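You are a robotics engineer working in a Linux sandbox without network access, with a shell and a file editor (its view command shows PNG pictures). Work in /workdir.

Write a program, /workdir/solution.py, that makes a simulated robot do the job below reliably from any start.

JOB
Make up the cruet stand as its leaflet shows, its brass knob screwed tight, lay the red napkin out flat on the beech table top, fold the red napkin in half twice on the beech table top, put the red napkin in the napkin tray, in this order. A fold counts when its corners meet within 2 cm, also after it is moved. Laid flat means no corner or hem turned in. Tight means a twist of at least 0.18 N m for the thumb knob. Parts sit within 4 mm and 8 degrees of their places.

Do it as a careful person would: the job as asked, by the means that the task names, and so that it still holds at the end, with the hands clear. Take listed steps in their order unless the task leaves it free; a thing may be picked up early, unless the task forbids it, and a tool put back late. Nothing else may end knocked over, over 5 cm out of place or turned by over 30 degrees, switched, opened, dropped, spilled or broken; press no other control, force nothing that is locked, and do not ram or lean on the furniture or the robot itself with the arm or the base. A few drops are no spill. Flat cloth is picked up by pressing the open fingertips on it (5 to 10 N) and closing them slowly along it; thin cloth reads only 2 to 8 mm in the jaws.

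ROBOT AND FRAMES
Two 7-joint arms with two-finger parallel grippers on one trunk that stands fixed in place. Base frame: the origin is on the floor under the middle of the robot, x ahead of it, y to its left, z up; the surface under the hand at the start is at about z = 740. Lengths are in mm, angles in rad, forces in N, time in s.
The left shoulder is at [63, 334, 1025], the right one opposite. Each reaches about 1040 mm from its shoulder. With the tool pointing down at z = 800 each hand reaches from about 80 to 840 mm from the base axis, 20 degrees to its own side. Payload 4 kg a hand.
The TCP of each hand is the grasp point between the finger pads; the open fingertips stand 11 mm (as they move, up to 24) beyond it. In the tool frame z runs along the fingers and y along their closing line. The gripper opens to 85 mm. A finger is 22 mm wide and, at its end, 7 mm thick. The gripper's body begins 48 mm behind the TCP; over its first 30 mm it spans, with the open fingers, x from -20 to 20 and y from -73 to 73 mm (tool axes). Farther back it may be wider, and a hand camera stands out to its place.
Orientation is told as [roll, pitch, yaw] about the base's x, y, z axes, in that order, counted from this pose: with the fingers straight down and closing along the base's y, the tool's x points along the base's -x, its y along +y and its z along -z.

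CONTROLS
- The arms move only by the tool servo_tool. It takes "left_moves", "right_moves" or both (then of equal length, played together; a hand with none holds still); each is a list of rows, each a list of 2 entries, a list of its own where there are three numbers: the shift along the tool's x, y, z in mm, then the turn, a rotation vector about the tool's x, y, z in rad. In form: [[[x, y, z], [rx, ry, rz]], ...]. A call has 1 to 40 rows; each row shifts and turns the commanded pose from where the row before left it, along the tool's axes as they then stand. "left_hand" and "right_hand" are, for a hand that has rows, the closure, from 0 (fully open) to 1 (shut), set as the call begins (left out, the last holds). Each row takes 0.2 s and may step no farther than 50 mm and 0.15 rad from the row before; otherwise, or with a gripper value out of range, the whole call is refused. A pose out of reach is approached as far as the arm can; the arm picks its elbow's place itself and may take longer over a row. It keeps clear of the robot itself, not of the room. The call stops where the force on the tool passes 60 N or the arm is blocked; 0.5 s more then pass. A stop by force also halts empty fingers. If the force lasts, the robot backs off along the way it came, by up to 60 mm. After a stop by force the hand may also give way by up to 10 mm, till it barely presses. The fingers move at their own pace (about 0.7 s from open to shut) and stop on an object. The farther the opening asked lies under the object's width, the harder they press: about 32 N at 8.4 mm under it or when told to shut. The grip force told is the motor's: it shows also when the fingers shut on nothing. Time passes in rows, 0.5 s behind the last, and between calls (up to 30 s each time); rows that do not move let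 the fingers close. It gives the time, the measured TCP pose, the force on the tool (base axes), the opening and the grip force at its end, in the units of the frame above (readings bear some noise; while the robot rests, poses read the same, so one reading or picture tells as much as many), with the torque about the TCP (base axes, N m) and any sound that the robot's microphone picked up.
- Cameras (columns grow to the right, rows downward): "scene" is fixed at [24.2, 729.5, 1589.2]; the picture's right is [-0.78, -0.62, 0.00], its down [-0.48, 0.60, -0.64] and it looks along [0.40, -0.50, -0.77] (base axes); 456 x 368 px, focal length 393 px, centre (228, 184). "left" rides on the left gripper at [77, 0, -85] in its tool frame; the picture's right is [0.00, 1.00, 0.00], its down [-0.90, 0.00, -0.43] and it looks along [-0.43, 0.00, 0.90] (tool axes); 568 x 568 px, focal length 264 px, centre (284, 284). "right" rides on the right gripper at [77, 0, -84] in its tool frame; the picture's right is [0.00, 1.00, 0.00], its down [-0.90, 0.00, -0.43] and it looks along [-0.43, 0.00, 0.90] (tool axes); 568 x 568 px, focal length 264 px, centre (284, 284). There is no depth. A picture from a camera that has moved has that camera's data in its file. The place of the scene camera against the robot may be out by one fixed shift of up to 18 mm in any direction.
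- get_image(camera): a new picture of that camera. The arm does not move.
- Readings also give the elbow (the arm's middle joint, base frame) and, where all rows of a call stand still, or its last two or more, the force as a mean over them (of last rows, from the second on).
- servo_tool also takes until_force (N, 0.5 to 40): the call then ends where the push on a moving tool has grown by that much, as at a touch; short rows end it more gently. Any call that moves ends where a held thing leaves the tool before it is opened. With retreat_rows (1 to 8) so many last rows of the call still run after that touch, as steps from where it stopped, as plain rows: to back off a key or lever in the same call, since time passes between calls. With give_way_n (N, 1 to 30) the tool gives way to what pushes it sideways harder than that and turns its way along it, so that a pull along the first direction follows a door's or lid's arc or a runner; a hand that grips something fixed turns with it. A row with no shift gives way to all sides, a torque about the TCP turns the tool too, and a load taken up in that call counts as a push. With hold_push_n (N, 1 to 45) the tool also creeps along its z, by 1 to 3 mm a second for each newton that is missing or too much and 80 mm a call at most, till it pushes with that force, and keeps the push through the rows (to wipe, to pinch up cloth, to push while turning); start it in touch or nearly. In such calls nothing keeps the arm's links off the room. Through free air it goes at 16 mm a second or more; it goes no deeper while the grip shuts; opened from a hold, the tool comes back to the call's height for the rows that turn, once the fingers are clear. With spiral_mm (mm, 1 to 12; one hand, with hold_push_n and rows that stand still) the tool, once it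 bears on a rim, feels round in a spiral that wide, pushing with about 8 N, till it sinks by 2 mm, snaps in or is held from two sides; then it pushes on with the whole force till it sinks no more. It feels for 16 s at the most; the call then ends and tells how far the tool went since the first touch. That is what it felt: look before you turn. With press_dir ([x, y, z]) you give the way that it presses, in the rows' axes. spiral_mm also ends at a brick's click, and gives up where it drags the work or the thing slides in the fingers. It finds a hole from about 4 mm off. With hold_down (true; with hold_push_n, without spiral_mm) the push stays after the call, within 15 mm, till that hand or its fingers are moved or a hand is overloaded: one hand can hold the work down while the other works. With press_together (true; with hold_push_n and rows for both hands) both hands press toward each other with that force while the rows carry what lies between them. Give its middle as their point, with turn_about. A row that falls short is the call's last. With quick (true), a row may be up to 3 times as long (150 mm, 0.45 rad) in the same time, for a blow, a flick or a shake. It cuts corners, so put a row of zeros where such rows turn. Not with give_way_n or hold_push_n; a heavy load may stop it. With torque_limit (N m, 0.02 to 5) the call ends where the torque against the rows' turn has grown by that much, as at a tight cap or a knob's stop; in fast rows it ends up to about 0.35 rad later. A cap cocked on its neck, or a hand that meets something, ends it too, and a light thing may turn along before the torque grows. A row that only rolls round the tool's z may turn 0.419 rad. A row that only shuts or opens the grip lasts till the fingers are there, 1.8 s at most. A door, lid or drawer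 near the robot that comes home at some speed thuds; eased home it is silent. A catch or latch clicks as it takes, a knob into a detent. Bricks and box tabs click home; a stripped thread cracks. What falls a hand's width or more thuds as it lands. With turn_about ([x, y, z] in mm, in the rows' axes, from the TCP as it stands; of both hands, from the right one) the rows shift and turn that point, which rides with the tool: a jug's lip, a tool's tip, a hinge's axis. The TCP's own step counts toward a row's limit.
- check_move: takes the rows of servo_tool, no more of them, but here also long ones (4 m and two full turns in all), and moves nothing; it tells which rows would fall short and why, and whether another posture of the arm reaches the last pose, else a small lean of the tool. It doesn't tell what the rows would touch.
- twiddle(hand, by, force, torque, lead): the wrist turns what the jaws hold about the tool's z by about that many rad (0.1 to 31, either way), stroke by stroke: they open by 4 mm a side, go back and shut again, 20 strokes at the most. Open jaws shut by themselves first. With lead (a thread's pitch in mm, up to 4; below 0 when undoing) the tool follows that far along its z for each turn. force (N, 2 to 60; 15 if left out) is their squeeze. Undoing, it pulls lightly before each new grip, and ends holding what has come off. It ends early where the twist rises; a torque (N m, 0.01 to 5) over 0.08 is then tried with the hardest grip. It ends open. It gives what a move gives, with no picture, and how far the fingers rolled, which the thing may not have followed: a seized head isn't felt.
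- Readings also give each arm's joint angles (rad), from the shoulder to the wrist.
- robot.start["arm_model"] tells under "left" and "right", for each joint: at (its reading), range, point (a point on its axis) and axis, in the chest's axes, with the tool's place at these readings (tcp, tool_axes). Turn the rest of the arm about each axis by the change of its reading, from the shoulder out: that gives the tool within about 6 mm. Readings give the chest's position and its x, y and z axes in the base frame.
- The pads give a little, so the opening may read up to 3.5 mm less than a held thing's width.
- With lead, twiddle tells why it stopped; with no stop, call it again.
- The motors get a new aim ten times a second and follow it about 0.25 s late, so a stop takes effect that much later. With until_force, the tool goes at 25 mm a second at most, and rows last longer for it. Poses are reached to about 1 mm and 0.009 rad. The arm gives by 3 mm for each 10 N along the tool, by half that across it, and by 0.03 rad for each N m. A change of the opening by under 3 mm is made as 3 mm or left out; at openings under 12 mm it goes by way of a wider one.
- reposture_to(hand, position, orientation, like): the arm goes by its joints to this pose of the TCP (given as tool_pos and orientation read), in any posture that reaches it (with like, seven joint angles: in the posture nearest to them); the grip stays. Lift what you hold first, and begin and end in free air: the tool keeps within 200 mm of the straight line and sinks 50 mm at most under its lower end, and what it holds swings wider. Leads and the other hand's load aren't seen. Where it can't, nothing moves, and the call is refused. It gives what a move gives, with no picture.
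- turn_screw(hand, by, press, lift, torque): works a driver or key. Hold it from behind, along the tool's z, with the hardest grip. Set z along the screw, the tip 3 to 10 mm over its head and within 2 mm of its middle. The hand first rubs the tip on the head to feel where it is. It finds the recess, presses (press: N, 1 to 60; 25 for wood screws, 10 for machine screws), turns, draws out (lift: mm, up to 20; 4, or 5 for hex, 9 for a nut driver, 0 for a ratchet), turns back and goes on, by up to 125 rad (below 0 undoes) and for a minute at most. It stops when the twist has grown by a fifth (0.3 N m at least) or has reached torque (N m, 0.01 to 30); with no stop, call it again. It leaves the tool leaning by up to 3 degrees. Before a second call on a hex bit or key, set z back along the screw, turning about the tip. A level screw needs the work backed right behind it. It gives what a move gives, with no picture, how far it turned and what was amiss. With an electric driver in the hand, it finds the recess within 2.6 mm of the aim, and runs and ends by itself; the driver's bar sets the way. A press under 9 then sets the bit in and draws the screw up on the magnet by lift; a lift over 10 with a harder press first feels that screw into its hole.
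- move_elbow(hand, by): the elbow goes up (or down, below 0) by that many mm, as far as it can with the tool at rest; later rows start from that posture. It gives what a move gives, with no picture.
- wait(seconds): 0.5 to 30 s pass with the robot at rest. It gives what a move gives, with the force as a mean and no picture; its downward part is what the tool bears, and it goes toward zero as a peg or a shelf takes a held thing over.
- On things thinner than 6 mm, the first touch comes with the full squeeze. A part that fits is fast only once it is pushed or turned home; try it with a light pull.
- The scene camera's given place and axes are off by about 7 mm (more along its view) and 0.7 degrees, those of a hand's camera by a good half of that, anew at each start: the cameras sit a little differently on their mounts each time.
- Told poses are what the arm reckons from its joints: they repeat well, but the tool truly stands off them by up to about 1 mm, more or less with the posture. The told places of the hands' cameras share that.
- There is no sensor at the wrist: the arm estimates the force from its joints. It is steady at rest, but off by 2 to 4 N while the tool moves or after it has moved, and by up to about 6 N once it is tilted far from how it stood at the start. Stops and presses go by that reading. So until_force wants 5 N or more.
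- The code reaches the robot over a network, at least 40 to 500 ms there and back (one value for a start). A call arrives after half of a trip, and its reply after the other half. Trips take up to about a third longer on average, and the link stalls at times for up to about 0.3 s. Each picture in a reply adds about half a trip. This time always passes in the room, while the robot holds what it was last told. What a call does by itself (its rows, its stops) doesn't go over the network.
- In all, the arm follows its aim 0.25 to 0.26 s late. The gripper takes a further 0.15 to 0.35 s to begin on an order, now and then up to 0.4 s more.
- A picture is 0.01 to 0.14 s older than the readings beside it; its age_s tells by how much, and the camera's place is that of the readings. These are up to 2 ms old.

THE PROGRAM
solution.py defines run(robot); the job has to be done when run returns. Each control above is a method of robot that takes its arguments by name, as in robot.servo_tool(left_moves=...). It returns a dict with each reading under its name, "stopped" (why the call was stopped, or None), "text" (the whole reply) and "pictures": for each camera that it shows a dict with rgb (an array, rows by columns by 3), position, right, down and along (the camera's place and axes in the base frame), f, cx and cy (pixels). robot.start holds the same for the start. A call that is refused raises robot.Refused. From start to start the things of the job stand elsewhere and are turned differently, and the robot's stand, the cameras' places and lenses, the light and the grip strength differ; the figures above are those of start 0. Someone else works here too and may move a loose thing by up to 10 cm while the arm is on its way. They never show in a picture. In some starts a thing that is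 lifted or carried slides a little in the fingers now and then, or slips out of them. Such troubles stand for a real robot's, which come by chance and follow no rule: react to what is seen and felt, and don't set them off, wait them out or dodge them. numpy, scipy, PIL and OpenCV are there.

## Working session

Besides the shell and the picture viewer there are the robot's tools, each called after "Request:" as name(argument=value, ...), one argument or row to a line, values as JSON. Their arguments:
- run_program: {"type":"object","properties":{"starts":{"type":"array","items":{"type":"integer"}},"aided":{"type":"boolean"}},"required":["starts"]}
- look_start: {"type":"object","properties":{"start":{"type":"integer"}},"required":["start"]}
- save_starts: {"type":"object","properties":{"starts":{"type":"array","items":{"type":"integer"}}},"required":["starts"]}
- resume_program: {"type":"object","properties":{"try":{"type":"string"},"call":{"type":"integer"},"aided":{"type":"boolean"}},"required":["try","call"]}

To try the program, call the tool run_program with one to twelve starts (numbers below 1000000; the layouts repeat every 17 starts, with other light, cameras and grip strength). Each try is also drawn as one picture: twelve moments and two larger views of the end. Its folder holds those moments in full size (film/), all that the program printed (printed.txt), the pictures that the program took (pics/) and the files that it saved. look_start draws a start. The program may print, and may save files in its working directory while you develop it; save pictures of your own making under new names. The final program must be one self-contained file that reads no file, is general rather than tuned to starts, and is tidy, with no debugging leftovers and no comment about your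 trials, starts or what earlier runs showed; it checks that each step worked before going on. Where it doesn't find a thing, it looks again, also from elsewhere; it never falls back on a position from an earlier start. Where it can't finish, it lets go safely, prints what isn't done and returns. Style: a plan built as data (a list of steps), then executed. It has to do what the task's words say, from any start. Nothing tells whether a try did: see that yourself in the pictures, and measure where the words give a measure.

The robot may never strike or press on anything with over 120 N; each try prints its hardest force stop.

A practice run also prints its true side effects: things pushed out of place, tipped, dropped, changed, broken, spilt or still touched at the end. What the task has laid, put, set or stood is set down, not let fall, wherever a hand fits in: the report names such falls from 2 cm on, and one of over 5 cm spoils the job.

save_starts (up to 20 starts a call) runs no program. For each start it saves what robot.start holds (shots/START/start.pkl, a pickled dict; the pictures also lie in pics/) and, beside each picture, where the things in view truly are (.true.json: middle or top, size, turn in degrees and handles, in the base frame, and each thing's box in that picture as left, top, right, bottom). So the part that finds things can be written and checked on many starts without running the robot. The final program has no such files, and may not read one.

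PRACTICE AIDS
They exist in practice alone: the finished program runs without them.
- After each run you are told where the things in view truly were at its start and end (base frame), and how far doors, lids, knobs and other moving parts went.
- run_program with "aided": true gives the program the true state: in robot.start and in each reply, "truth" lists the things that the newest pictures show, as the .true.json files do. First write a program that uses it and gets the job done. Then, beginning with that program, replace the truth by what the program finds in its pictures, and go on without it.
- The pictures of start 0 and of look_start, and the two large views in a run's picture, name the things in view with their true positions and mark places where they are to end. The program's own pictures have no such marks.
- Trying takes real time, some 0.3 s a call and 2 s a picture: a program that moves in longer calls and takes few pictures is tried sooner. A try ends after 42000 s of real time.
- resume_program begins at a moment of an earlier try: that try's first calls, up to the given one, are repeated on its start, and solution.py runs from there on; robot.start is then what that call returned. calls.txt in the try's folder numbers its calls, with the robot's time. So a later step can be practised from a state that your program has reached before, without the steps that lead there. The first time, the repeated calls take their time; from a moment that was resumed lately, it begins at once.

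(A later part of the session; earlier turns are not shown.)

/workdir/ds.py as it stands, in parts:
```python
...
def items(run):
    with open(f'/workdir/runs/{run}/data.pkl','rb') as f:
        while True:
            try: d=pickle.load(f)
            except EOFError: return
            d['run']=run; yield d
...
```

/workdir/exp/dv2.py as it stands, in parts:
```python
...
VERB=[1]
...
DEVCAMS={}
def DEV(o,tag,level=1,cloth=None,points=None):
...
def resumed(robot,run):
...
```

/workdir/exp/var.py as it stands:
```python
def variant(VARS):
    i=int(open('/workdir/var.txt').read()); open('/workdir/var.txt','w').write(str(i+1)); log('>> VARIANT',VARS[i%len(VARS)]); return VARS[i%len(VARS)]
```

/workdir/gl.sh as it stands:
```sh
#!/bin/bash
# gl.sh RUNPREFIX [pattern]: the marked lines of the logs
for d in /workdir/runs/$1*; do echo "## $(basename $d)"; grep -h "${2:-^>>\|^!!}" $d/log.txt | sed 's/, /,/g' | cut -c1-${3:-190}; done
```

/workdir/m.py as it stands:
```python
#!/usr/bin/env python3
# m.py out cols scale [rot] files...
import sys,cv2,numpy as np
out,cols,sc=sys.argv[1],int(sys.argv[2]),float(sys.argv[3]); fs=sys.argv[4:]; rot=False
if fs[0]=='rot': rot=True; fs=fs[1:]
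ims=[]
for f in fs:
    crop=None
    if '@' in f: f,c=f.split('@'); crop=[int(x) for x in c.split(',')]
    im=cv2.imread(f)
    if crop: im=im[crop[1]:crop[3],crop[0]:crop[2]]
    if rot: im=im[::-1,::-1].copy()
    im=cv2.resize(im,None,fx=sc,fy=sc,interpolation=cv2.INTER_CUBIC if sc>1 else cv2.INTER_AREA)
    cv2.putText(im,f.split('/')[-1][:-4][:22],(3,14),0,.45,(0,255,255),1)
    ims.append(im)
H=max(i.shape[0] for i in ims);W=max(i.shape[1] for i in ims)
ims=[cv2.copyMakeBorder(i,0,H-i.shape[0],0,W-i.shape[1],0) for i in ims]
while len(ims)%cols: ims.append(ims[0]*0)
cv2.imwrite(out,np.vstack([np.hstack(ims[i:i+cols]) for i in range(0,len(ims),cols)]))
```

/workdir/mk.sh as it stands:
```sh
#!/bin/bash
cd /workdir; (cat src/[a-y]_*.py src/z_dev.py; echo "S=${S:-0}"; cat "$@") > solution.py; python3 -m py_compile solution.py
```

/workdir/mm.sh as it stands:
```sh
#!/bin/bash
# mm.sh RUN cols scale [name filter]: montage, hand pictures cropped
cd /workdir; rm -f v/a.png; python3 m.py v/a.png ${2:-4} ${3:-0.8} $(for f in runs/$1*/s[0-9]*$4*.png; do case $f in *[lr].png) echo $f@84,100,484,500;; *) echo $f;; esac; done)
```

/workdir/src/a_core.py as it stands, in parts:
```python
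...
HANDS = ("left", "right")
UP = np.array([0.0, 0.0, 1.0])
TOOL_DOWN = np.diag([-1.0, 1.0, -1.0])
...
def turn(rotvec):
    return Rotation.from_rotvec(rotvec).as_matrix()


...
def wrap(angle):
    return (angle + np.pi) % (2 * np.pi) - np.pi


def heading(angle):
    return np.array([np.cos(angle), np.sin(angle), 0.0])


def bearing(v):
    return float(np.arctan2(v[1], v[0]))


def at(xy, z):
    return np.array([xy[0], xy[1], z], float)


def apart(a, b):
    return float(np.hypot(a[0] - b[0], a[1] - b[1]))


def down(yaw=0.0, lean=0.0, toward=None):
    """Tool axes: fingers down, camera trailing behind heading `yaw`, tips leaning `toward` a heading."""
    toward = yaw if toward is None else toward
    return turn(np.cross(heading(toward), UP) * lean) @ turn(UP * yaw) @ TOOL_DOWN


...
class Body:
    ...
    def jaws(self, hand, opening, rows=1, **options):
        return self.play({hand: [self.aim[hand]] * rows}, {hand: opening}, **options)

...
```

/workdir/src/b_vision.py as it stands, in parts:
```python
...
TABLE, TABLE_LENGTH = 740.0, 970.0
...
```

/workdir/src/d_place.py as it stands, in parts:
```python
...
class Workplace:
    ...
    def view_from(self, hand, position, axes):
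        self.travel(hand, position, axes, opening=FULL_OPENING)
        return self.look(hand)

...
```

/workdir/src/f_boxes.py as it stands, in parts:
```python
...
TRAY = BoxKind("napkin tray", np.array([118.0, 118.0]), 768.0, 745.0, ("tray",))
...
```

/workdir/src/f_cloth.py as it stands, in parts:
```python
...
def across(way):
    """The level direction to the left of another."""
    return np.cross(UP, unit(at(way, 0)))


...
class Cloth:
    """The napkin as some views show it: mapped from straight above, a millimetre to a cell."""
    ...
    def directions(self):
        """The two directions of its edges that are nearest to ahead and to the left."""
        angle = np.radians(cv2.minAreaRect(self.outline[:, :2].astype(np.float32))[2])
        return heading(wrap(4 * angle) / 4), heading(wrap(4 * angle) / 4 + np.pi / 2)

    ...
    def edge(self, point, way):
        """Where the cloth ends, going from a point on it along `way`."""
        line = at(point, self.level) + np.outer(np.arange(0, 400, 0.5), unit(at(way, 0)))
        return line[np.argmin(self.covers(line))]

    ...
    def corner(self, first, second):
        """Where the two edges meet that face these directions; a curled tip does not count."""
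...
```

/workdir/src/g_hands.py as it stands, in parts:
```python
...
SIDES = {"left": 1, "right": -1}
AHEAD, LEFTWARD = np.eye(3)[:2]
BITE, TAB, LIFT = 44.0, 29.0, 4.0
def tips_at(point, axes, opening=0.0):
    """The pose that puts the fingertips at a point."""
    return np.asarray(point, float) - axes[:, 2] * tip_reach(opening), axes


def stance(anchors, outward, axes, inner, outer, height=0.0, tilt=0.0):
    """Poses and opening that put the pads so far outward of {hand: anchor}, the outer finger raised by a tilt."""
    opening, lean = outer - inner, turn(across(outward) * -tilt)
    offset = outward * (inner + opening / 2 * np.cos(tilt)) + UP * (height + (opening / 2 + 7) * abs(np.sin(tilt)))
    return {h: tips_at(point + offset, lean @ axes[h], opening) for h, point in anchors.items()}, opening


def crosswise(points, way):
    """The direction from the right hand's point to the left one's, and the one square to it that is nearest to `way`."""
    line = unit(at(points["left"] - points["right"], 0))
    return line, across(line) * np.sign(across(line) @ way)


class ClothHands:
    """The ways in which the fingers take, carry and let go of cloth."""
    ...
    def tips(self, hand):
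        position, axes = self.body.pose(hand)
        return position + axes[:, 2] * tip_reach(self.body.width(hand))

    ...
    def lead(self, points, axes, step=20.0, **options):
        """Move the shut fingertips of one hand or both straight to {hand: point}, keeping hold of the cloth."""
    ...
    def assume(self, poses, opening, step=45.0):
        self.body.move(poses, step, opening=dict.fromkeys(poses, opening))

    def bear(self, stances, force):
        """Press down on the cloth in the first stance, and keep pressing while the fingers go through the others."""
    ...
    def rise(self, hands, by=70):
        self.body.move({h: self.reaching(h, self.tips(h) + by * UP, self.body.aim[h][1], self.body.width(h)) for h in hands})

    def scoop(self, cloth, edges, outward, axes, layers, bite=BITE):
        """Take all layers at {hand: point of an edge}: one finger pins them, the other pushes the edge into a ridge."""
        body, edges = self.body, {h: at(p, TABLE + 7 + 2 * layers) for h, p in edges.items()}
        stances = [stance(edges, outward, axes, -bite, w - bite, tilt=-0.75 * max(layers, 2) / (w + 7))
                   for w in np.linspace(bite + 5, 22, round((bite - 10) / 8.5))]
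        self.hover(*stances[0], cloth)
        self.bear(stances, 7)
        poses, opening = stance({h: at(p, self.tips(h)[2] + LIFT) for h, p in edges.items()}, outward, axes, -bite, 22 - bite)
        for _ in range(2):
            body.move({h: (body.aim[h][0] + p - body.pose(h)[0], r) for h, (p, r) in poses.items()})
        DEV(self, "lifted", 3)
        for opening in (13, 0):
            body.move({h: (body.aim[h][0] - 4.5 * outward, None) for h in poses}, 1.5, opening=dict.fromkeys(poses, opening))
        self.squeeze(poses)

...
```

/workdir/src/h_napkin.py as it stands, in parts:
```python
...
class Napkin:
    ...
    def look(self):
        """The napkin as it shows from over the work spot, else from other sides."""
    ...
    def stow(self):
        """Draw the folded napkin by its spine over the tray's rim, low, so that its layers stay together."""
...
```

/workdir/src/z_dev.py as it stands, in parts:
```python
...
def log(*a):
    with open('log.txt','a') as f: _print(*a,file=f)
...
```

```bash
cd /workdir; ./gl.sh 11[45]; ./mm.sh 11[45] 3 0.8
```

```text
## 114_start4
>> VARIANT {'inset': 62}
>>   same 0.74 0.02
>>   scooped  #22 30 [551,206,741] [10,8,5] 21 [528,-88,748] [6,12,32] tips [([485,-64,744],2.3),([399,-420,1067],85.3)]
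>>   down     #29 order 3102 [551,206,741] [[-33,-3,3],[10,8,8],[0,-31,37]] SPREAD 55 44 tips [([504,183,758],2.3),([399,-420,1067],85.3)]
>>   opened   #34 order 3102 [551,206,741] [[-26,-1,2],[10,8,7],[1,-14,39]] SPREAD 47 37 tips [([504,185,775],50.5),([399,-420,1067],85.3)]
>> packet call 44 t 1032.9 open 0.25 area 0.231 order 3102 [551,206,741] [[-25,0,2],[10,8,6],[2,-2,32]] SPREAD 40 35
## 115_start4
>> VARIANT {'inset': 78,'bite': 36}
>>   same 0.74 0.03
>>   scooped  #20 30 [550,206,741] [10,8,5] 21 [532,-107,741] [7,9,12] tips [([469,-73,743],2.0),([399,-420,1067],85.3)]
>>   down     #27 [[561,215,746],[477,162,742],[554,195,749],[550,206,741]] tips [([489,182,758],2.0),([399,-420,1067],85.3)]
>>   opened   #32 [[560,215,746],[477,162,742],[557,193,749],[550,206,741]] tips [([489,182,774],49.9),([399,-420,1067],85.3)]
>> packet call 42 t 1030.1 open 0.26 area 0.244 [[560,215,746],[477,162,742],[561,193,747],[550,206,741]]
```

View /workdir/v/a.png

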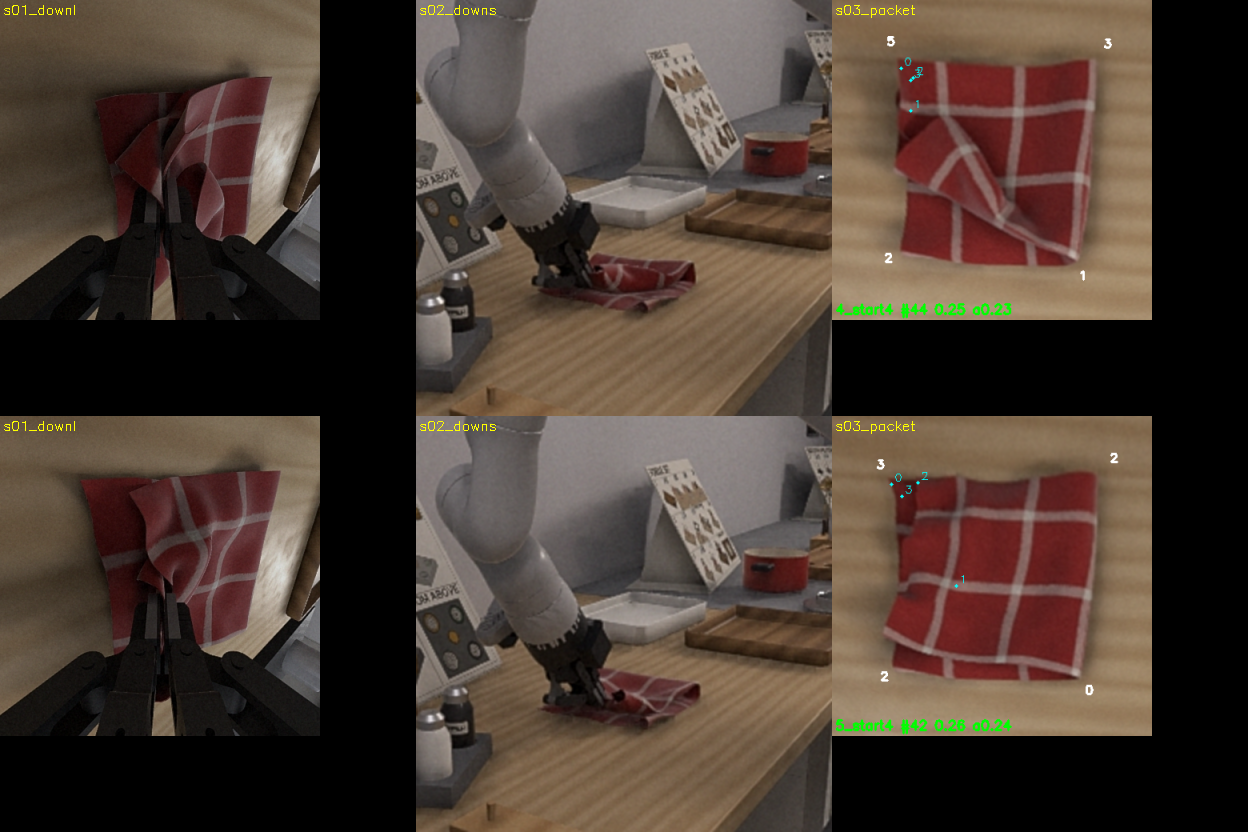

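```bash
cd /workdir
cat > exp/k7.py <<'E'
DEVCAMS.update(scooped='lr',down='lr',opened='lr')
VERB[0]=2
def unroll(self,ahead,level,push=10,pin=-16,gap=2.5,stroke=True):
    held,axes={h:at(self.tips(h),level) for h in self.holding},{h:self.body.aim[h][1] for h in self.holding}; self.holding=()
    for inner,height,step in ((-6,5,4),(push,5,4),(push,32,10)):
        self.assume(*stance(held,ahead,axes,inner,inner+40,height),step)
    DEV(self,'opened')
    if not stroke: return self.rise(held,30)
    self.assume(*stance(held,ahead,axes,pin,pin+10,30))
    st=[stance(held,ahead,axes,pin,pin+w,2,tilt=gap/(w+7)) for w in (10,24,38,52,66)]
    self.assume(*st[0],10)
    self.bear(st,6); DEV(self,'stroked')
    self.rise(held,50); DEV(self,'up')
ClothHands.unroll=unroll
def slip2(self,ahead,level):
    held,axes={h:self.tips(h) for h in self.holding},{h:self.body.aim[h][1] for h in self.holding}; self.holding=()
    upper={h:r[:,1]*np.sign(r[2,1]) for h,r in axes.items()}
    for opening,by in ((16,0),(32,0),(50,0),(50,20)):
        self.assume({h:tips_at(held[h]+upper[h]*opening/2+by*ahead,axes[h],opening) for h in held},opening,5 if by else 45)
    DEV(self,'opened')
    upright={h:down(bearing(r[:,1])-np.pi/2) for h,r in axes.items()}
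    for inner,height in ((-16,10),(0,7),(20,5),(40,4),(46,70)):
        self.assume(*stance({h:at(p,level) for h,p in held.items()},ahead,upright,inner,inner+50,height),5 if height<20 else 20)
    DEV(self,'up')
ClothHands.slip2=slip2
def fold2(self,insets=(24,20),bite=44,tab=40,lean=0.0,apex=0.43,**kw):
    hands,cloth=self.hands,self.look(); ins=dict(zip(HANDS,insets))
    ahead,left=cloth.directions()
    right_end,left_end=({h:cloth.corner(way,sign*ahead) for h,sign in SIDES.items()} for way in (-left,left))
    log('>> ends',[v.round().tolist() for d in (right_end,left_end) for v in d.values()])
    (first_line,outward),(line,way)=crosswise(right_end,-left),crosswise(left_end,left)
    edges={h:cloth.edge(right_end[h]-s*ins[h]*first_line-25*outward,outward) for h,s in SIDES.items()}
    def axes(share,lean):
        return {h:turn(across(way)*lean)@down(bearing(first_line+share*(line-first_line))+np.pi*(h=='left')) for h in HANDS}
    hands.scoop(cloth,edges,outward,axes(0,0),2,bite); DEV(self,'scooped')
    start={h:hands.tips(h) for h in HANDS}; span=apart(*start.values())
    far=at(left_end['left']-ins['left']*line-tab*way,TABLE); end={'left':far,'right':far-span*line}
    low=18 if lean else 15
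    for share,height,leaned in ((0.08,30,0),(0.5,apex*apart(start['left'],far),0.5),(0.8,70,0.9),(0.94,40,1),(1,low,1)):
        hands.lead({h:at(start[h]+share*(end[h]-start[h]),TABLE+height) for h in HANDS},axes(share,leaned*lean))
    DEV(self,'down')
    hands.slip2(way,TABLE+8) if lean else hands.unroll(way,TABLE+8,**kw)
    DEV(self,'packet',1,self.look())
def run(robot):
    v=variant([dict(bite=34,tab=40),dict(bite=44,tab=34,lean=0.5)])
    nk,b=resumed(robot,'112')
    fold2(nk,**v)
E
echo 0 > var.txt; S=4 ./mk.sh exp/dv2.py exp/var.py exp/k7.py
```

```text
(no output)
```

Request:
resume_program(
  try="112_start4",
  call=482,
  aided=true,
)

```text
start 4: the program ran to its end; ended at 1019 s after 48 calls; force stops 0; side effects: none; picture: runs/116_start4/film.png
truly, at the start (base frame, mm): cruet stand middle [565.0, 253.0, 803.0], turned -69.0 degrees; handle post middle [419.0, 491.0, 796.0], turned -93.0 degrees; salt shaker middle [400.0, 207.0, 778.0], turned 45.0 degrees; pepper shaker middle [279.0, 488.0, 778.0], turned 118.0 degrees; sesame oil cruet middle [468.0, 397.0, 784.0], turned -160.0 degrees; rice vinegar cruet middle [373.0, 306.0, 784.0], turned 91.0 degrees; thumb knob middle [346.0, 537.0, 756.0], turned 165.0 degrees; red napkin middle [661.0, -243.0, 770.0], its own corners [[610.0, -124.0, 759.0], [573.0, -307.0, 756.0], [730.0, -357.0, 757.0], [742.0, -178.0, 757.0]], 32% lying open; beech table top top [598.0, 50.0, 740.0], turned -90.0 degrees; napkin tray top [408.0, -270.0, 745.0], turned -90.0 degrees; linen basket middle [659.0, -244.0, 758.0], turned -95.0 degrees; peg board middle [389.0, 492.0, 755.0], turned -93.0 degrees; napkin tray middle [408.0, -270.0, 754.0], turned -90.0 degrees; leaflet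 middle [800.0, 292.0, 873.0], turned -86.0 degrees
truly, at the end (base frame, mm): cruet stand middle [563.0, 441.0, 803.0], turned -69.0 degrees; handle post middle [562.0, 441.0, 810.0], turned -75.0 degrees; salt shaker middle [512.0, 462.0, 790.0], turned 30.0 degrees; pepper shaker middle [540.0, 390.0, 790.0], turned -159.0 degrees; sesame oil cruet middle [584.0, 491.0, 796.0], turned 87.0 degrees; rice vinegar cruet middle [614.0, 418.0, 796.0], turned -120.0 degrees; thumb knob middle [563.0, 441.0, 865.0], turned 165.0 degrees; red napkin middle [486.0, 134.0, 745.0], its own corners [[557.0, 231.0, 745.0], [568.0, 223.0, 745.0], [461.0, 96.0, 746.0], [550.0, 206.0, 741.0]], 28% lying open; beech table top top [598.0, 50.0, 740.0], turned -90.0 degrees; napkin tray top [408.0, -270.0, 745.0], turned -90.0 degrees; peg board middle [389.0, 492.0, 755.0], turned -92.0 degrees; leaflet middle [800.0, 292.0, 873.0], turned -86.0 degrees
```

Request:
resume_program(
  try="112_start4",
  call=482,
  aided=true,
)

```text
start 4: the program ran to its end; ended at 1020 s after 46 calls; force stops 0; side effects: none; picture: runs/117_start4/film.png
truly, at the start (base frame, mm): cruet stand middle [565.0, 253.0, 803.0], turned -69.0 degrees; handle post middle [419.0, 491.0, 796.0], turned -93.0 degrees; salt shaker middle [400.0, 207.0, 778.0], turned 45.0 degrees; pepper shaker middle [279.0, 488.0, 778.0], turned 118.0 degrees; sesame oil cruet middle [468.0, 397.0, 784.0], turned -160.0 degrees; rice vinegar cruet middle [373.0, 306.0, 784.0], turned 91.0 degrees; thumb knob middle [346.0, 537.0, 756.0], turned 165.0 degrees; red napkin middle [661.0, -243.0, 770.0], its own corners [[610.0, -124.0, 759.0], [573.0, -307.0, 756.0], [730.0, -357.0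, 757.0], [742.0, -178.0, 757.0]], 32% lying open; beech table top top [598.0, 50.0, 740.0], turned -90.0 degrees; napkin tray top [408.0, -270.0, 745.0], turned -90.0 degrees; linen basket middle [659.0, -244.0, 758.0], turned -95.0 degrees; peg board middle [389.0, 492.0, 755.0], turned -93.0 degrees; napkin tray middle [408.0, -270.0, 754.0], turned -90.0 degrees; leaflet middle [800.0, 292.0, 873.0], turned -86.0 degrees
truly, at the end (base frame, mm): cruet stand middle [563.0, 441.0, 803.0], turned -69.0 degrees; handle post middle [562.0, 441.0, 810.0], turned -75.0 degrees; salt shaker middle [512.0, 462.0, 790.0], turned 30.0 degrees; pepper shaker middle [540.0, 390.0, 790.0], turned -159.0 degrees; sesame oil cruet middle [584.0, 491.0, 796.0], turned 87.0 degrees; rice vinegar cruet middle [614.0, 418.0, 796.0], turned -120.0 degrees; thumb knob middle [563.0, 441.0, 865.0], turned 165.0 degrees; red napkin middle [486.0, 142.0, 745.0], its own corners [[558.0, 225.0, 743.0], [561.0, 223.0, 742.0], [563.0, 212.0, 754.0], [550.0, 211.0, 741.0]], 27% lying open; beech table top top [598.0, 50.0, 740.0], turned -90.0 degrees; napkin tray top [408.0, -270.0, 745.0], turned -90.0 degrees; peg board middle [389.0, 492.0, 755.0], turned -92.0 degrees; leaflet middle [800.0, 292.0, 873.0], turned -86.0 degrees
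```

```bash
cd /workdir; ./gl.sh 11[67]; ./mm.sh 11[67] 7 0.65
```

```text
## 116_start4
>> VARIANT {'bite': 34,'tab': 40}
>> ends [[547.0,-107.0,741.0],[395.0,-106.0,741.0],[567.0,211.0,741.0],[414.0,211.0,741.0]]
>>   same 0.77 0.00
>>   scooped  #21 30 [551,205,741] [10,9,6] 21 [543,-97,747] [-7,24,16] tips [([523,-74,743],2.0),([415,-75,745],9.9)]
>>   down     #28 [[554,232,746],[554,171,774],[488,57,750],[548,208,741]] tips [([542,171,755],2.0),([434,172,755],9.9)]
>>   opened   #33 [[555,232,745],[560,215,752],[476,71,749],[549,208,741]] tips [([542,201,780],40.0),([434,202,780],40.0)]
>>   stroked  #41 [[558,231,743],[568,223,741],[462,97,747],[551,206,741]] tips [([542,188,744],66.4),([434,189,743],66.7)]
>>   up       #43 [[557,231,745],[568,223,745],[461,96,746],[550,206,741]] tips [([541,188,792],66.1),([434,188,790],66.1)]
>> packet call 48 t 1019.2 open 0.28 area 0.248 [[557,231,745],[568,223,745],[461,96,746],[550,206,741]]
## 117_start4
>> VARIANT {'bite': 44,'tab': 34,'lean': 0.5}
>> ends [[547.0,-107.0,741.0],[395.0,-106.0,741.0],[566.0,211.0,741.0],[414.0,211.0,741.0]]
>>   same 0.77 0.00
>>   scooped  #22 30 [550,206,741] [11,8,5] 21 [542,-67,743] [-1,2,33] tips [([522,-67,743],2.3),([415,-67,746],10.4)]
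>>   down     #29 order 3021 [550,211,741] [[7,13,7],[13,-34,17],[12,-17,45]] SPREAD 49 47 tips [([543,177,758],2.3),([435,177,758],9.9)]
>>   opened   #35 order 3021 [550,211,741] [[7,13,7],[9,-36,25],[5,-5,32]] SPREAD 52 49 tips [([543,175,770],50.5),([434,173,766],50.5)]
>>   up       #41 order 3102 [550,211,741] [[11,12,1],[8,14,2],[13,1,13]] SPREAD 18 16 tips [([543,249,817],50.5),([436,248,818],50.5)]
>> packet call 46 t 1019.5 open 0.27 area 0.248 order 3102 [550,211,741] [[11,12,1],[8,14,2],[13,1,13]] SPREAD 18 16
```

View /workdir/v/a.png

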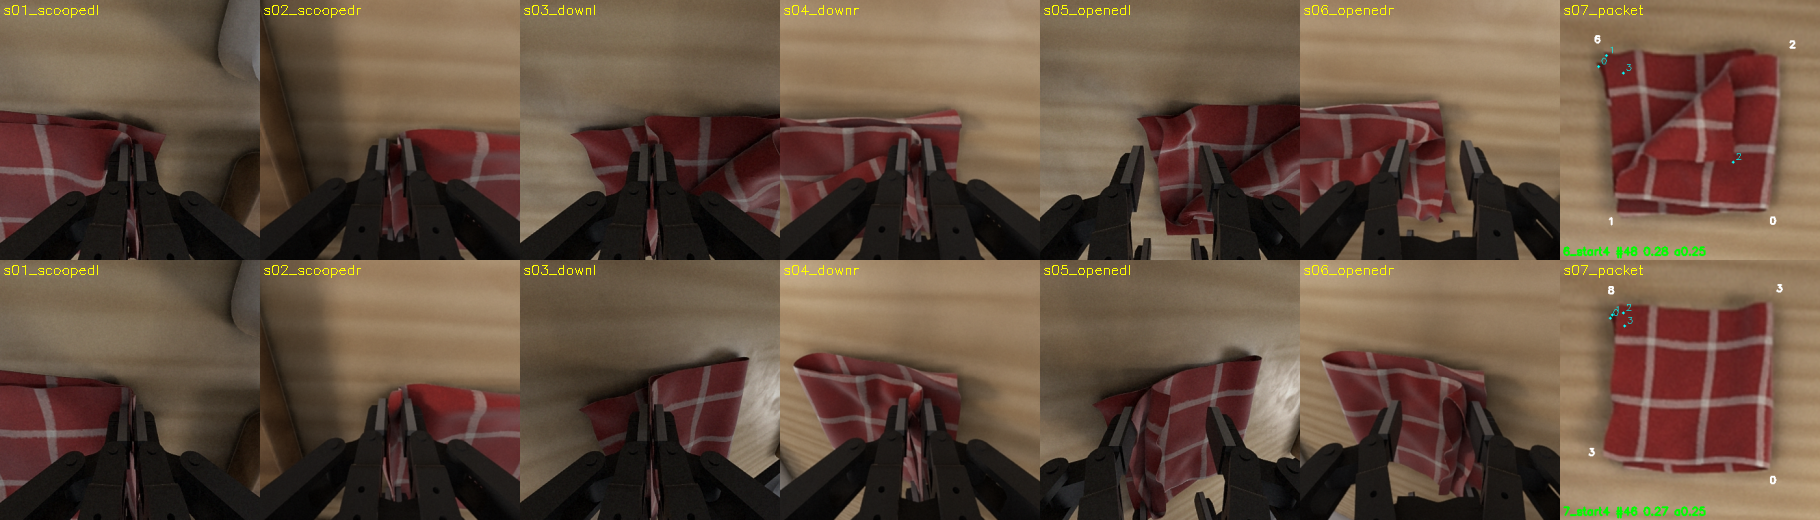

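```bash
cd /workdir
cat > exp/k8.py <<'E'
DEVCAMS.update(scooped='r')
VERB[0]=2
def run(robot):
    nk,b=resumed(robot,'117')
    nk.stow()
E
S=4 ./mk.sh exp/dv2.py exp/var.py exp/k8.py
```

```text
(no output)
```

Request:
resume_program(
  try="117_start4",
  call=528,
  aided=true,
)

```text
start 4: the program ran to its end; ended at 1064 s after 43 calls; force stops 0; side effects: none; picture: runs/118_start4/film.png
truly, at the start (base frame, mm): cruet stand middle [565.0, 253.0, 803.0], turned -69.0 degrees; handle post middle [419.0, 491.0, 796.0], turned -93.0 degrees; salt shaker middle [400.0, 207.0, 778.0], turned 45.0 degrees; pepper shaker middle [279.0, 488.0, 778.0], turned 118.0 degrees; sesame oil cruet middle [468.0, 397.0, 784.0], turned -160.0 degrees; rice vinegar cruet middle [373.0, 306.0, 784.0], turned 91.0 degrees; thumb knob middle [346.0, 537.0, 756.0], turned 165.0 degrees; red napkin middle [661.0, -243.0, 770.0], its own corners [[610.0, -124.0, 759.0], [573.0, -307.0, 756.0], [730.0, -357.0, 757.0], [742.0, -178.0, 757.0]], 32% lying open; beech table top top [598.0, 50.0, 740.0], turned -90.0 degrees; napkin tray top [408.0, -270.0, 745.0], turned -90.0 degrees; linen basket middle [659.0, -244.0, 758.0], turned -95.0 degrees; peg board middle [389.0, 492.0, 755.0], turned -93.0 degrees; napkin tray middle [408.0, -270.0, 754.0], turned -90.0 degrees; leaflet middle [800.0, 292.0, 873.0], turned -86.0 degrees
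truly, at the end (base frame, mm): cruet stand middle [563.0, 441.0, 803.0], turned -69.0 degrees; handle post middle [562.0, 441.0, 810.0], turned -75.0 degrees; salt shaker middle [512.0, 462.0, 790.0], turned 30.0 degrees; pepper shaker middle [540.0, 390.0, 790.0], turned -159.0 degrees; sesame oil cruet middle [584.0, 491.0, 796.0], turned 87.0 degrees; rice vinegar cruet middle [614.0, 418.0, 796.0], turned -120.0 degrees; thumb knob middle [563.0, 441.0, 865.0], turned 165.0 degrees; red napkin middle [411.0, -264.0, 749.0], its own corners [[483.0, -175.0, 751.0], [482.0, -181.0, 751.0], [485.0, -213.0, 763.0], [471.0, -177.0, 746.0]], 27% lying open; beech table top top [598.0, 50.0, 740.0], turned -90.0 degrees; napkin tray top [408.0, -270.0, 745.0], turned -90.0 degrees; napkin tray middle [408.0, -270.0, 754.0], turned -90.0 degrees; peg board middle [389.0, 492.0, 755.0], turned -92.0 degrees; linen basket middle [657.0, -244.0, 758.0], turned -94.0 degrees; splash collar middle [373.0, -565.0, 753.0], turned -90.0 degrees
```

```bash
cd /workdir; ./gl.sh 118; ./mm.sh 118 4 0.8; for s in 2 11 15 0 1 7; do echo "== $s"; grep -n "^!!\|^== STEP" runs/108_start$s/log.txt | grep -B1 '!!' | grep -v '^--' | cut -c1-130 | head -12; done
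```

```text
## 118_start4
>>   same 0.75 0.05
>>   scooped  #29 order 3102 [551,245,741] [[9,9,2],[8,14,3],[8,-19,18]] SPREAD 36 33 tips [([400,420,1060],50.5),([485,128,746],8.1)]
>>   drag     #32 order 3012 [483,-21,741] [[8,12,3],[9,6,3],[5,-23,16]] SPREAD 37 35 tips [([400,420,1060],50.5),([414,-117,802],8.1)]
>>   drag     #34 order 0312 [485,-102,741] [[-10,-6,0],[0,-6,3],[0,-26,35]] SPREAD 43 26 tips [([400,420,1060],50.5),([414,-226,807],8.1)]
>>   drag     #36 order 3012 [471,-178,746] [[12,2,6],[11,-3,6],[13,-35,17]] SPREAD 41 37 tips [([400,420,1060],50.5),([414,-300,792],8.1)]
>>   drag     #38 order 3012 [471,-177,746] [[12,2,5],[11,-3,5],[14,-36,17]] SPREAD 42 38 tips [([400,420,1060],50.5),([414,-311,759],8.1)]
>> stowed call 43 t 1064.3 open 0.27 area 0.246 order 3012 [471,-177,746] [[12,2,5],[11,-4,5],[14,-36,17]] SPREAD 42 38
== 2
51:== STEP start the knob on the thread 48
65:!! FAILED the thumb knob is no longer where it was
71:== STEP start the knob on the thread 66
103:!! FAILED the thumb knob is no longer where it was
109:== STEP start the knob on the thread 102
140:!! FAILED the thumb knob is no longer where it was
== 11
52:== STEP start the knob on the thread 49
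74:!! FAILED the knob missed the rod
197:== STEP put the sesame oil cruet in its well 188
211:!! FAILED stopped in row 3 (left hand): the held thing left the tool; the commanded pose is now the measured one
219:== STEP put the sesame oil cruet in its well 208
244:!! FAILED there is no room for the fingers around the sesame oil cruet
250:== STEP put the sesame oil cruet in its well 237
276:!! FAILED there is no room for the fingers around the sesame oil cruet
== 15
1:== STEP find the cruet stand and its parts 0
14:!! FAILED the left hand cannot reach [650. 290. 930.]
19:== STEP find the cruet stand and its parts 16
32:!! FAILED the left hand cannot reach [650. 290. 930.]
37:== STEP find the cruet stand and its parts 32
45:!! FAILED the left hand cannot reach [ 614.   65. 1090.]
== 0
53:== STEP start the knob on the thread 50
74:!! FAILED stopped in row 3 (left hand): the held thing left the tool; the commanded pose is now the measured one
80:== STEP start the knob on the thread 75
115:!! FAILED stopped in row 1 (left hand): the held thing left the tool; the commanded pose is now the measured one
195:== STEP put the rice vinegar cruet in its well 185
211:!! FAILED the rice vinegar cruet is not between the fingers
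487:== STEP lay the napkin out flat 466
830:!! FAILED the napkin would not lie flat
840:== STEP lay the napkin out flat 775
864:!! FAILED the napkin is not in the left hand
880:== STEP lay the napkin out flat 811
937:!! TIME CAP
== 1
52:== STEP start the knob on the thread 49
76:!! FAILED the knob missed the rod
90:== STEP start the knob on the thread 85
128:!! FAILED stopped in row 3 (left hand): the held thing left the tool; the commanded pose is now the measured one
507:== STEP fold the napkin in half 473
522:!! FAILED the napkin is not in the left hand
537:== STEP fold the napkin in half 500
546:!! FAILED stopped in row 1 (left hand): the arm was blocked (hand on the other arm); the commanded pose is now the measured on
556:== STEP fold the napkin in half 517
566:!! FAILED stopped in row 1 (left hand): the arm was blocked (hand on the other arm); the commanded pose is now the measured on
== 7
54:== STEP start the knob on the thread 51
76:!! FAILED the knob missed the rod
89:== STEP start the knob on the thread 84
119:!! FAILED the thumb knob is no longer where it was
365:== STEP lay the napkin out flat 346
575:!! FAILED the napkin is not in the left hand
815:== STEP fold the napkin in half again 735
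837:!! TIME CAP
```

View /workdir/v/a.png

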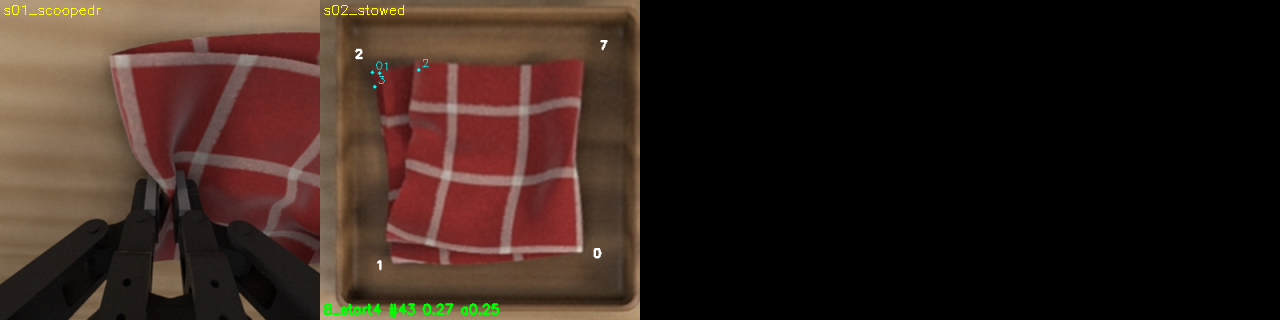

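```bash
cd /workdir
python3 - <<'E'
import re
p='src/g_hands.py'; s=open(p).read()
s=s.replace("def scoop(self, cloth, edges, outward, axes, layers, bite=BITE):","def scoop(self, cloth, edges, outward, axes, layers, bite=BITE, force=7, drop=1.5):")
s=s.replace("tilt=-0.75 * max(layers, 2) / (w + 7))","tilt=-drop / (w + 7))").replace("self.bear(stances, 7)","self.bear(stances, force)")
open(p,'w').write(s)
E
cat > exp/k8.py <<'E'
DEVCAMS.update(scooped='r')
VERB[0]=3
def stow(self,inset=77,bite=66,force=20,drop=0):
    hands, hand, cloth = self.hands, "right", self.look()
    ends={h: cloth.corner(-LEFTWARD, s * AHEAD) for h, s in SIDES.items()}
    line, outward = crosswise(ends, -LEFTWARD)
    hands.scoop(cloth, {hand: cloth.edge(ends['left']-inset*line-25*outward, outward)}, outward, {hand: down(bearing(line))}, 4, bite,force,drop)
    DEV(self, "scooped")
    yaw = wrap(4 * self.tray.angle) / 4
    way = heading(yaw - np.pi / 2)
    hands.lead({hand: hands.tips(hand) + 25 * outward + 30 * UP}, {hand: down(bearing(line))})
    for along, height in ((-160, 55), (-50, 60), (25, 45), (35, 12)):
        hands.lead({hand: self.tray.middle + along * way + height * UP+(77-inset)*heading(yaw)}, {hand: down(yaw)})
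        DEV(self, "drag")
    hands.holding = ()
    self.body.jaws(hand, 40)
    hands.rise([hand], 100)
    DEV(self, "stowed", 1, Cloth([self.place.view_from(hand, at(self.tray.middle, 1000), TOOL_DOWN)], self.tray.middle, 200, TRAY.floor + 6))
def run(robot):
    v=variant([dict(),dict(inset=40)])
    nk,b=resumed(robot,'117')
    stow(nk,**v)
E
echo 0 > var.txt; S=4 ./mk.sh exp/dv2.py exp/var.py exp/k8.py
```

```text
(no output)
```

Request:
resume_program(
  try="117_start4",
  call=528,
  aided=true,
)

```text
start 4: the program ran to its end; ended at 1075 s after 48 calls; force stops 0; side effects: none; picture: runs/119_start4/film.png
truly, at the start (base frame, mm): cruet stand middle [565.0, 253.0, 803.0], turned -69.0 degrees; handle post middle [419.0, 491.0, 796.0], turned -93.0 degrees; salt shaker middle [400.0, 207.0, 778.0], turned 45.0 degrees; pepper shaker middle [279.0, 488.0, 778.0], turned 118.0 degrees; sesame oil cruet middle [468.0, 397.0, 784.0], turned -160.0 degrees; rice vinegar cruet middle [373.0, 306.0, 784.0], turned 91.0 degrees; thumb knob middle [346.0, 537.0, 756.0], turned 165.0 degrees; red napkin middle [661.0, -243.0, 770.0], its own corners [[610.0, -124.0, 759.0], [573.0, -307.0, 756.0], [730.0, -357.0, 757.0], [742.0, -178.0, 757.0]], 32% lying open; beech table top top [598.0, 50.0, 740.0], turned -90.0 degrees; napkin tray top [408.0, -270.0, 745.0], turned -90.0 degrees; linen basket middle [659.0, -244.0, 758.0], turned -95.0 degrees; peg board middle [389.0, 492.0, 755.0], turned -93.0 degrees; napkin tray middle [408.0, -270.0, 754.0], turned -90.0 degrees; leaflet middle [800.0, 292.0, 873.0], turned -86.0 degrees
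truly, at the end (base frame, mm): cruet stand middle [563.0, 441.0, 803.0], turned -69.0 degrees; handle post middle [562.0, 441.0, 810.0], turned -75.0 degrees; salt shaker middle [512.0, 462.0, 790.0], turned 30.0 degrees; pepper shaker middle [540.0, 390.0, 790.0], turned -159.0 degrees; sesame oil cruet middle [584.0, 491.0, 796.0], turned 87.0 degrees; rice vinegar cruet middle [614.0, 418.0, 796.0], turned -120.0 degrees; thumb knob middle [563.0, 441.0, 865.0], turned 165.0 degrees; red napkin middle [399.0, -283.0, 752.0], its own corners [[484.0, -214.0, 747.0], [484.0, -218.0, 747.0], [487.0, -228.0, 755.0], [469.0, -221.0, 745.0]], 25% lying open; beech table top top [598.0, 50.0, 740.0], turned -90.0 degrees; napkin tray top [408.0, -270.0, 745.0], turned -90.0 degrees; napkin tray middle [408.0, -270.0, 754.0], turned -90.0 degrees; peg board middle [389.0, 492.0, 755.0], turned -92.0 degrees; linen basket middle [657.0, -244.0, 758.0], turned -94.0 degrees; splash collar middle [373.0, -565.0, 753.0], turned -90.0 degrees
```

Request:
resume_program(
  try="117_start4",
  call=528,
  aided=true,
)

```text
start 4: the program ran to its end; ended at 1065 s after 47 calls; force stops 0; side effects: none; picture: runs/120_start4/film.png
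truly, at the start (base frame, mm): cruet stand middle [565.0, 253.0, 803.0], turned -69.0 degrees; handle post middle [419.0, 491.0, 796.0], turned -93.0 degrees; salt shaker middle [400.0, 207.0, 778.0], turned 45.0 degrees; pepper shaker middle [279.0, 488.0, 778.0], turned 118.0 degrees; sesame oil cruet middle [468.0, 397.0, 784.0], turned -160.0 degrees; rice vinegar cruet middle [373.0, 306.0, 784.0], turned 91.0 degrees; thumb knob middle [346.0, 537.0, 756.0], turned 165.0 degrees; red napkin middle [661.0, -243.0, 770.0], its own corners [[610.0, -124.0, 759.0], [573.0, -307.0, 756.0], [730.0, -357.0, 757.0], [742.0, -178.0, 757.0]], 32% lying open; beech table top top [598.0, 50.0, 740.0], turned -90.0 degrees; napkin tray top [408.0, -270.0, 745.0], turned -90.0 degrees; linen basket middle [659.0, -244.0, 758.0], turned -95.0 degrees; peg board middle [389.0, 492.0, 755.0], turned -93.0 degrees; napkin tray middle [408.0, -270.0, 754.0], turned -90.0 degrees; leaflet middle [800.0, 292.0, 873.0], turned -86.0 degrees
truly, at the end (base frame, mm): cruet stand middle [563.0, 441.0, 803.0], turned -69.0 degrees; handle post middle [562.0, 441.0, 810.0], turned -75.0 degrees; salt shaker middle [512.0, 462.0, 790.0], turned 30.0 degrees; pepper shaker middle [540.0, 390.0, 790.0], turned -159.0 degrees; sesame oil cruet middle [584.0, 491.0, 796.0], turned 87.0 degrees; rice vinegar cruet middle [614.0, 418.0, 796.0], turned -120.0 degrees; thumb knob middle [563.0, 441.0, 865.0], turned 165.0 degrees; red napkin middle [403.0, -276.0, 754.0], its own corners [[486.0, -210.0, 749.0], [485.0, -212.0, 749.0], [488.0, -235.0, 759.0], [473.0, -215.0, 745.0]], 23% lying open; beech table top top [598.0, 50.0, 740.0], turned -90.0 degrees; napkin tray top [408.0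, -270.0, 745.0], turned -90.0 degrees; napkin tray middle [408.0, -270.0, 754.0], turned -90.0 degrees; peg board middle [389.0, 492.0, 755.0], turned -92.0 degrees; linen basket middle [657.0, -244.0, 758.0], turned -94.0 degrees; splash collar middle [373.0, -565.0, 753.0], turned -90.0 degrees
```

```bash
cd /workdir; ./gl.sh '1[12][90]_' | grep -A30 '## 119' | sed 's/tips \[([^)]*),//'; ./mm.sh '{119,120}' 4 0.8 2>/dev/null; python3 m.py v/a.png 4 0.8 runs/119*/s0*.png runs/120*/s0*.png
```

```text
## 119_start4
>> VARIANT {}
>>   same 0.76 0.05
>>   w71      #10 order 3102 [550,211,741] [[11,11,1],[8,14,2],[14,0,14]] SPREAD 19 16 ([495,99,741],73.9)]
>>   w63      #12 order 3102 [551,198,741] [[11,11,1],[8,14,2],[14,0,14]] SPREAD 19 16 ([495,96,740],66.7)]
>>   w55      #14 order 3102 [552,199,741] [[11,11,1],[8,14,2],[13,0,14]] SPREAD 19 16 ([495,99,741],58.9)]
>>   w46      #16 order 3102 [553,201,741] [[11,11,1],[8,14,2],[13,0,14]] SPREAD 19 16 ([495,106,741],50.5)]
>>   w38      #18 order 3102 [552,206,741] [[11,10,1],[8,13,2],[13,-1,14]] SPREAD 19 15 ([493,115,741],39.1)]
>>   w30      #20 order 3102 [551,204,741] [[12,10,1],[9,14,2],[14,0,11]] SPREAD 17 16 ([491,119,741],32.5)]
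>>   w22      #22 order 3012 [552,202,741] [[9,13,1],[12,10,1],[14,1,8]] SPREAD 16 15 ([491,123,741],24.4)]
>>   lifted   #25 order 3102 [552,200,741] [[12,10,1],[9,13,2],[14,0,9]] SPREAD 16 15 ([490,119,742],23.2)]
>>   scooped  #34 order 3012 [554,200,741] [[9,14,1],[12,11,1],[13,2,10]] SPREAD 16 16 ([491,124,743],4.9)]
>>   drag     #37 order 0132 [485,-51,741] [[1,-5,0],[-11,-13,0],[2,-13,11]] SPREAD 17 17 ([409,-110,801],4.3)]
>>   drag     #39 order 3012 [473,-148,768] [[14,4,2],[14,-2,2],[17,-12,2]] SPREAD 20 20 ([408,-220,805],4.3)]
>>   drag     #41 order 3012 [471,-229,746] [[14,6,1],[15,1,1],[16,-9,11]] SPREAD 21 18 ([407,-295,789],4.3)]
>>   drag     #43 order 3012 [470,-223,745] [[14,7,2],[15,3,2],[18,-8,10]] SPREAD 22 19 ([408,-305,756],4.3)]
>> stowed call 48 t 1074.4 open 0.25 area 0.217 order 3012 [469,-221,745] [[15,7,2],[15,3,2],[18,-7,10]] SPREAD 21 19
## 120_start4
>> VARIANT {'inset': 40}
>>   same 0.74 0.03
>>   w71      #11 order 3102 [554,209,741] [[11,11,1],[8,14,2],[13,-1,15]] SPREAD 20 16 ([534,107,741],74.5)]
>>   w63      #13 order 3102 [560,185,741] [[13,9,1],[10,12,2],[12,-5,16]] SPREAD 22 17 ([529,105,732],73.7)]
>>   w55      #15 order 3102 [559,188,741] [[13,9,1],[11,13,2],[13,-5,15]] SPREAD 22 18 ([529,109,722],87.6)]
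>>   w46      #17 order 3102 [559,191,741] [[13,9,1],[10,13,2],[13,-5,15]] SPREAD 22 18 ([530,115,718],87.6)]
>>   w38      #19 order 3102 [560,193,740] [[13,10,4],[10,13,5],[13,-5,13]] SPREAD 19 18 ([531,119,716],87.9)]
>>   w30      #21 order 3102 [560,197,740] [[13,10,4],[10,13,5],[13,-5,13]] SPREAD 19 18 ([531,123,716],87.9)]
>>   w22      #23 order 3102 [560,202,740] [[13,10,4],[10,13,5],[13,-5,13]] SPREAD 19 18 ([531,127,717],87.6)]
>>   lifted   #26 order 3102 [554,213,741] [[12,10,1],[9,13,2],[13,-4,13]] SPREAD 20 17 ([528,128,732],78.0)]
>>   scooped  #33 order 3102 [557,222,741] [[12,11,1],[9,13,2],[15,-13,16]] SPREAD 30 26 ([535,138,747],8.4)]
>>   drag     #36 order 0132 [484,-41,741] [[2,-5,0],[-11,-9,0],[5,-25,8]] SPREAD 26 25 ([445,-110,798],5.2)]
>>   drag     #38 order 3012 [477,-142,766] [[13,3,4],[13,-1,4],[14,-21,13]] SPREAD 28 25 ([445,-220,803],5.2)]
```

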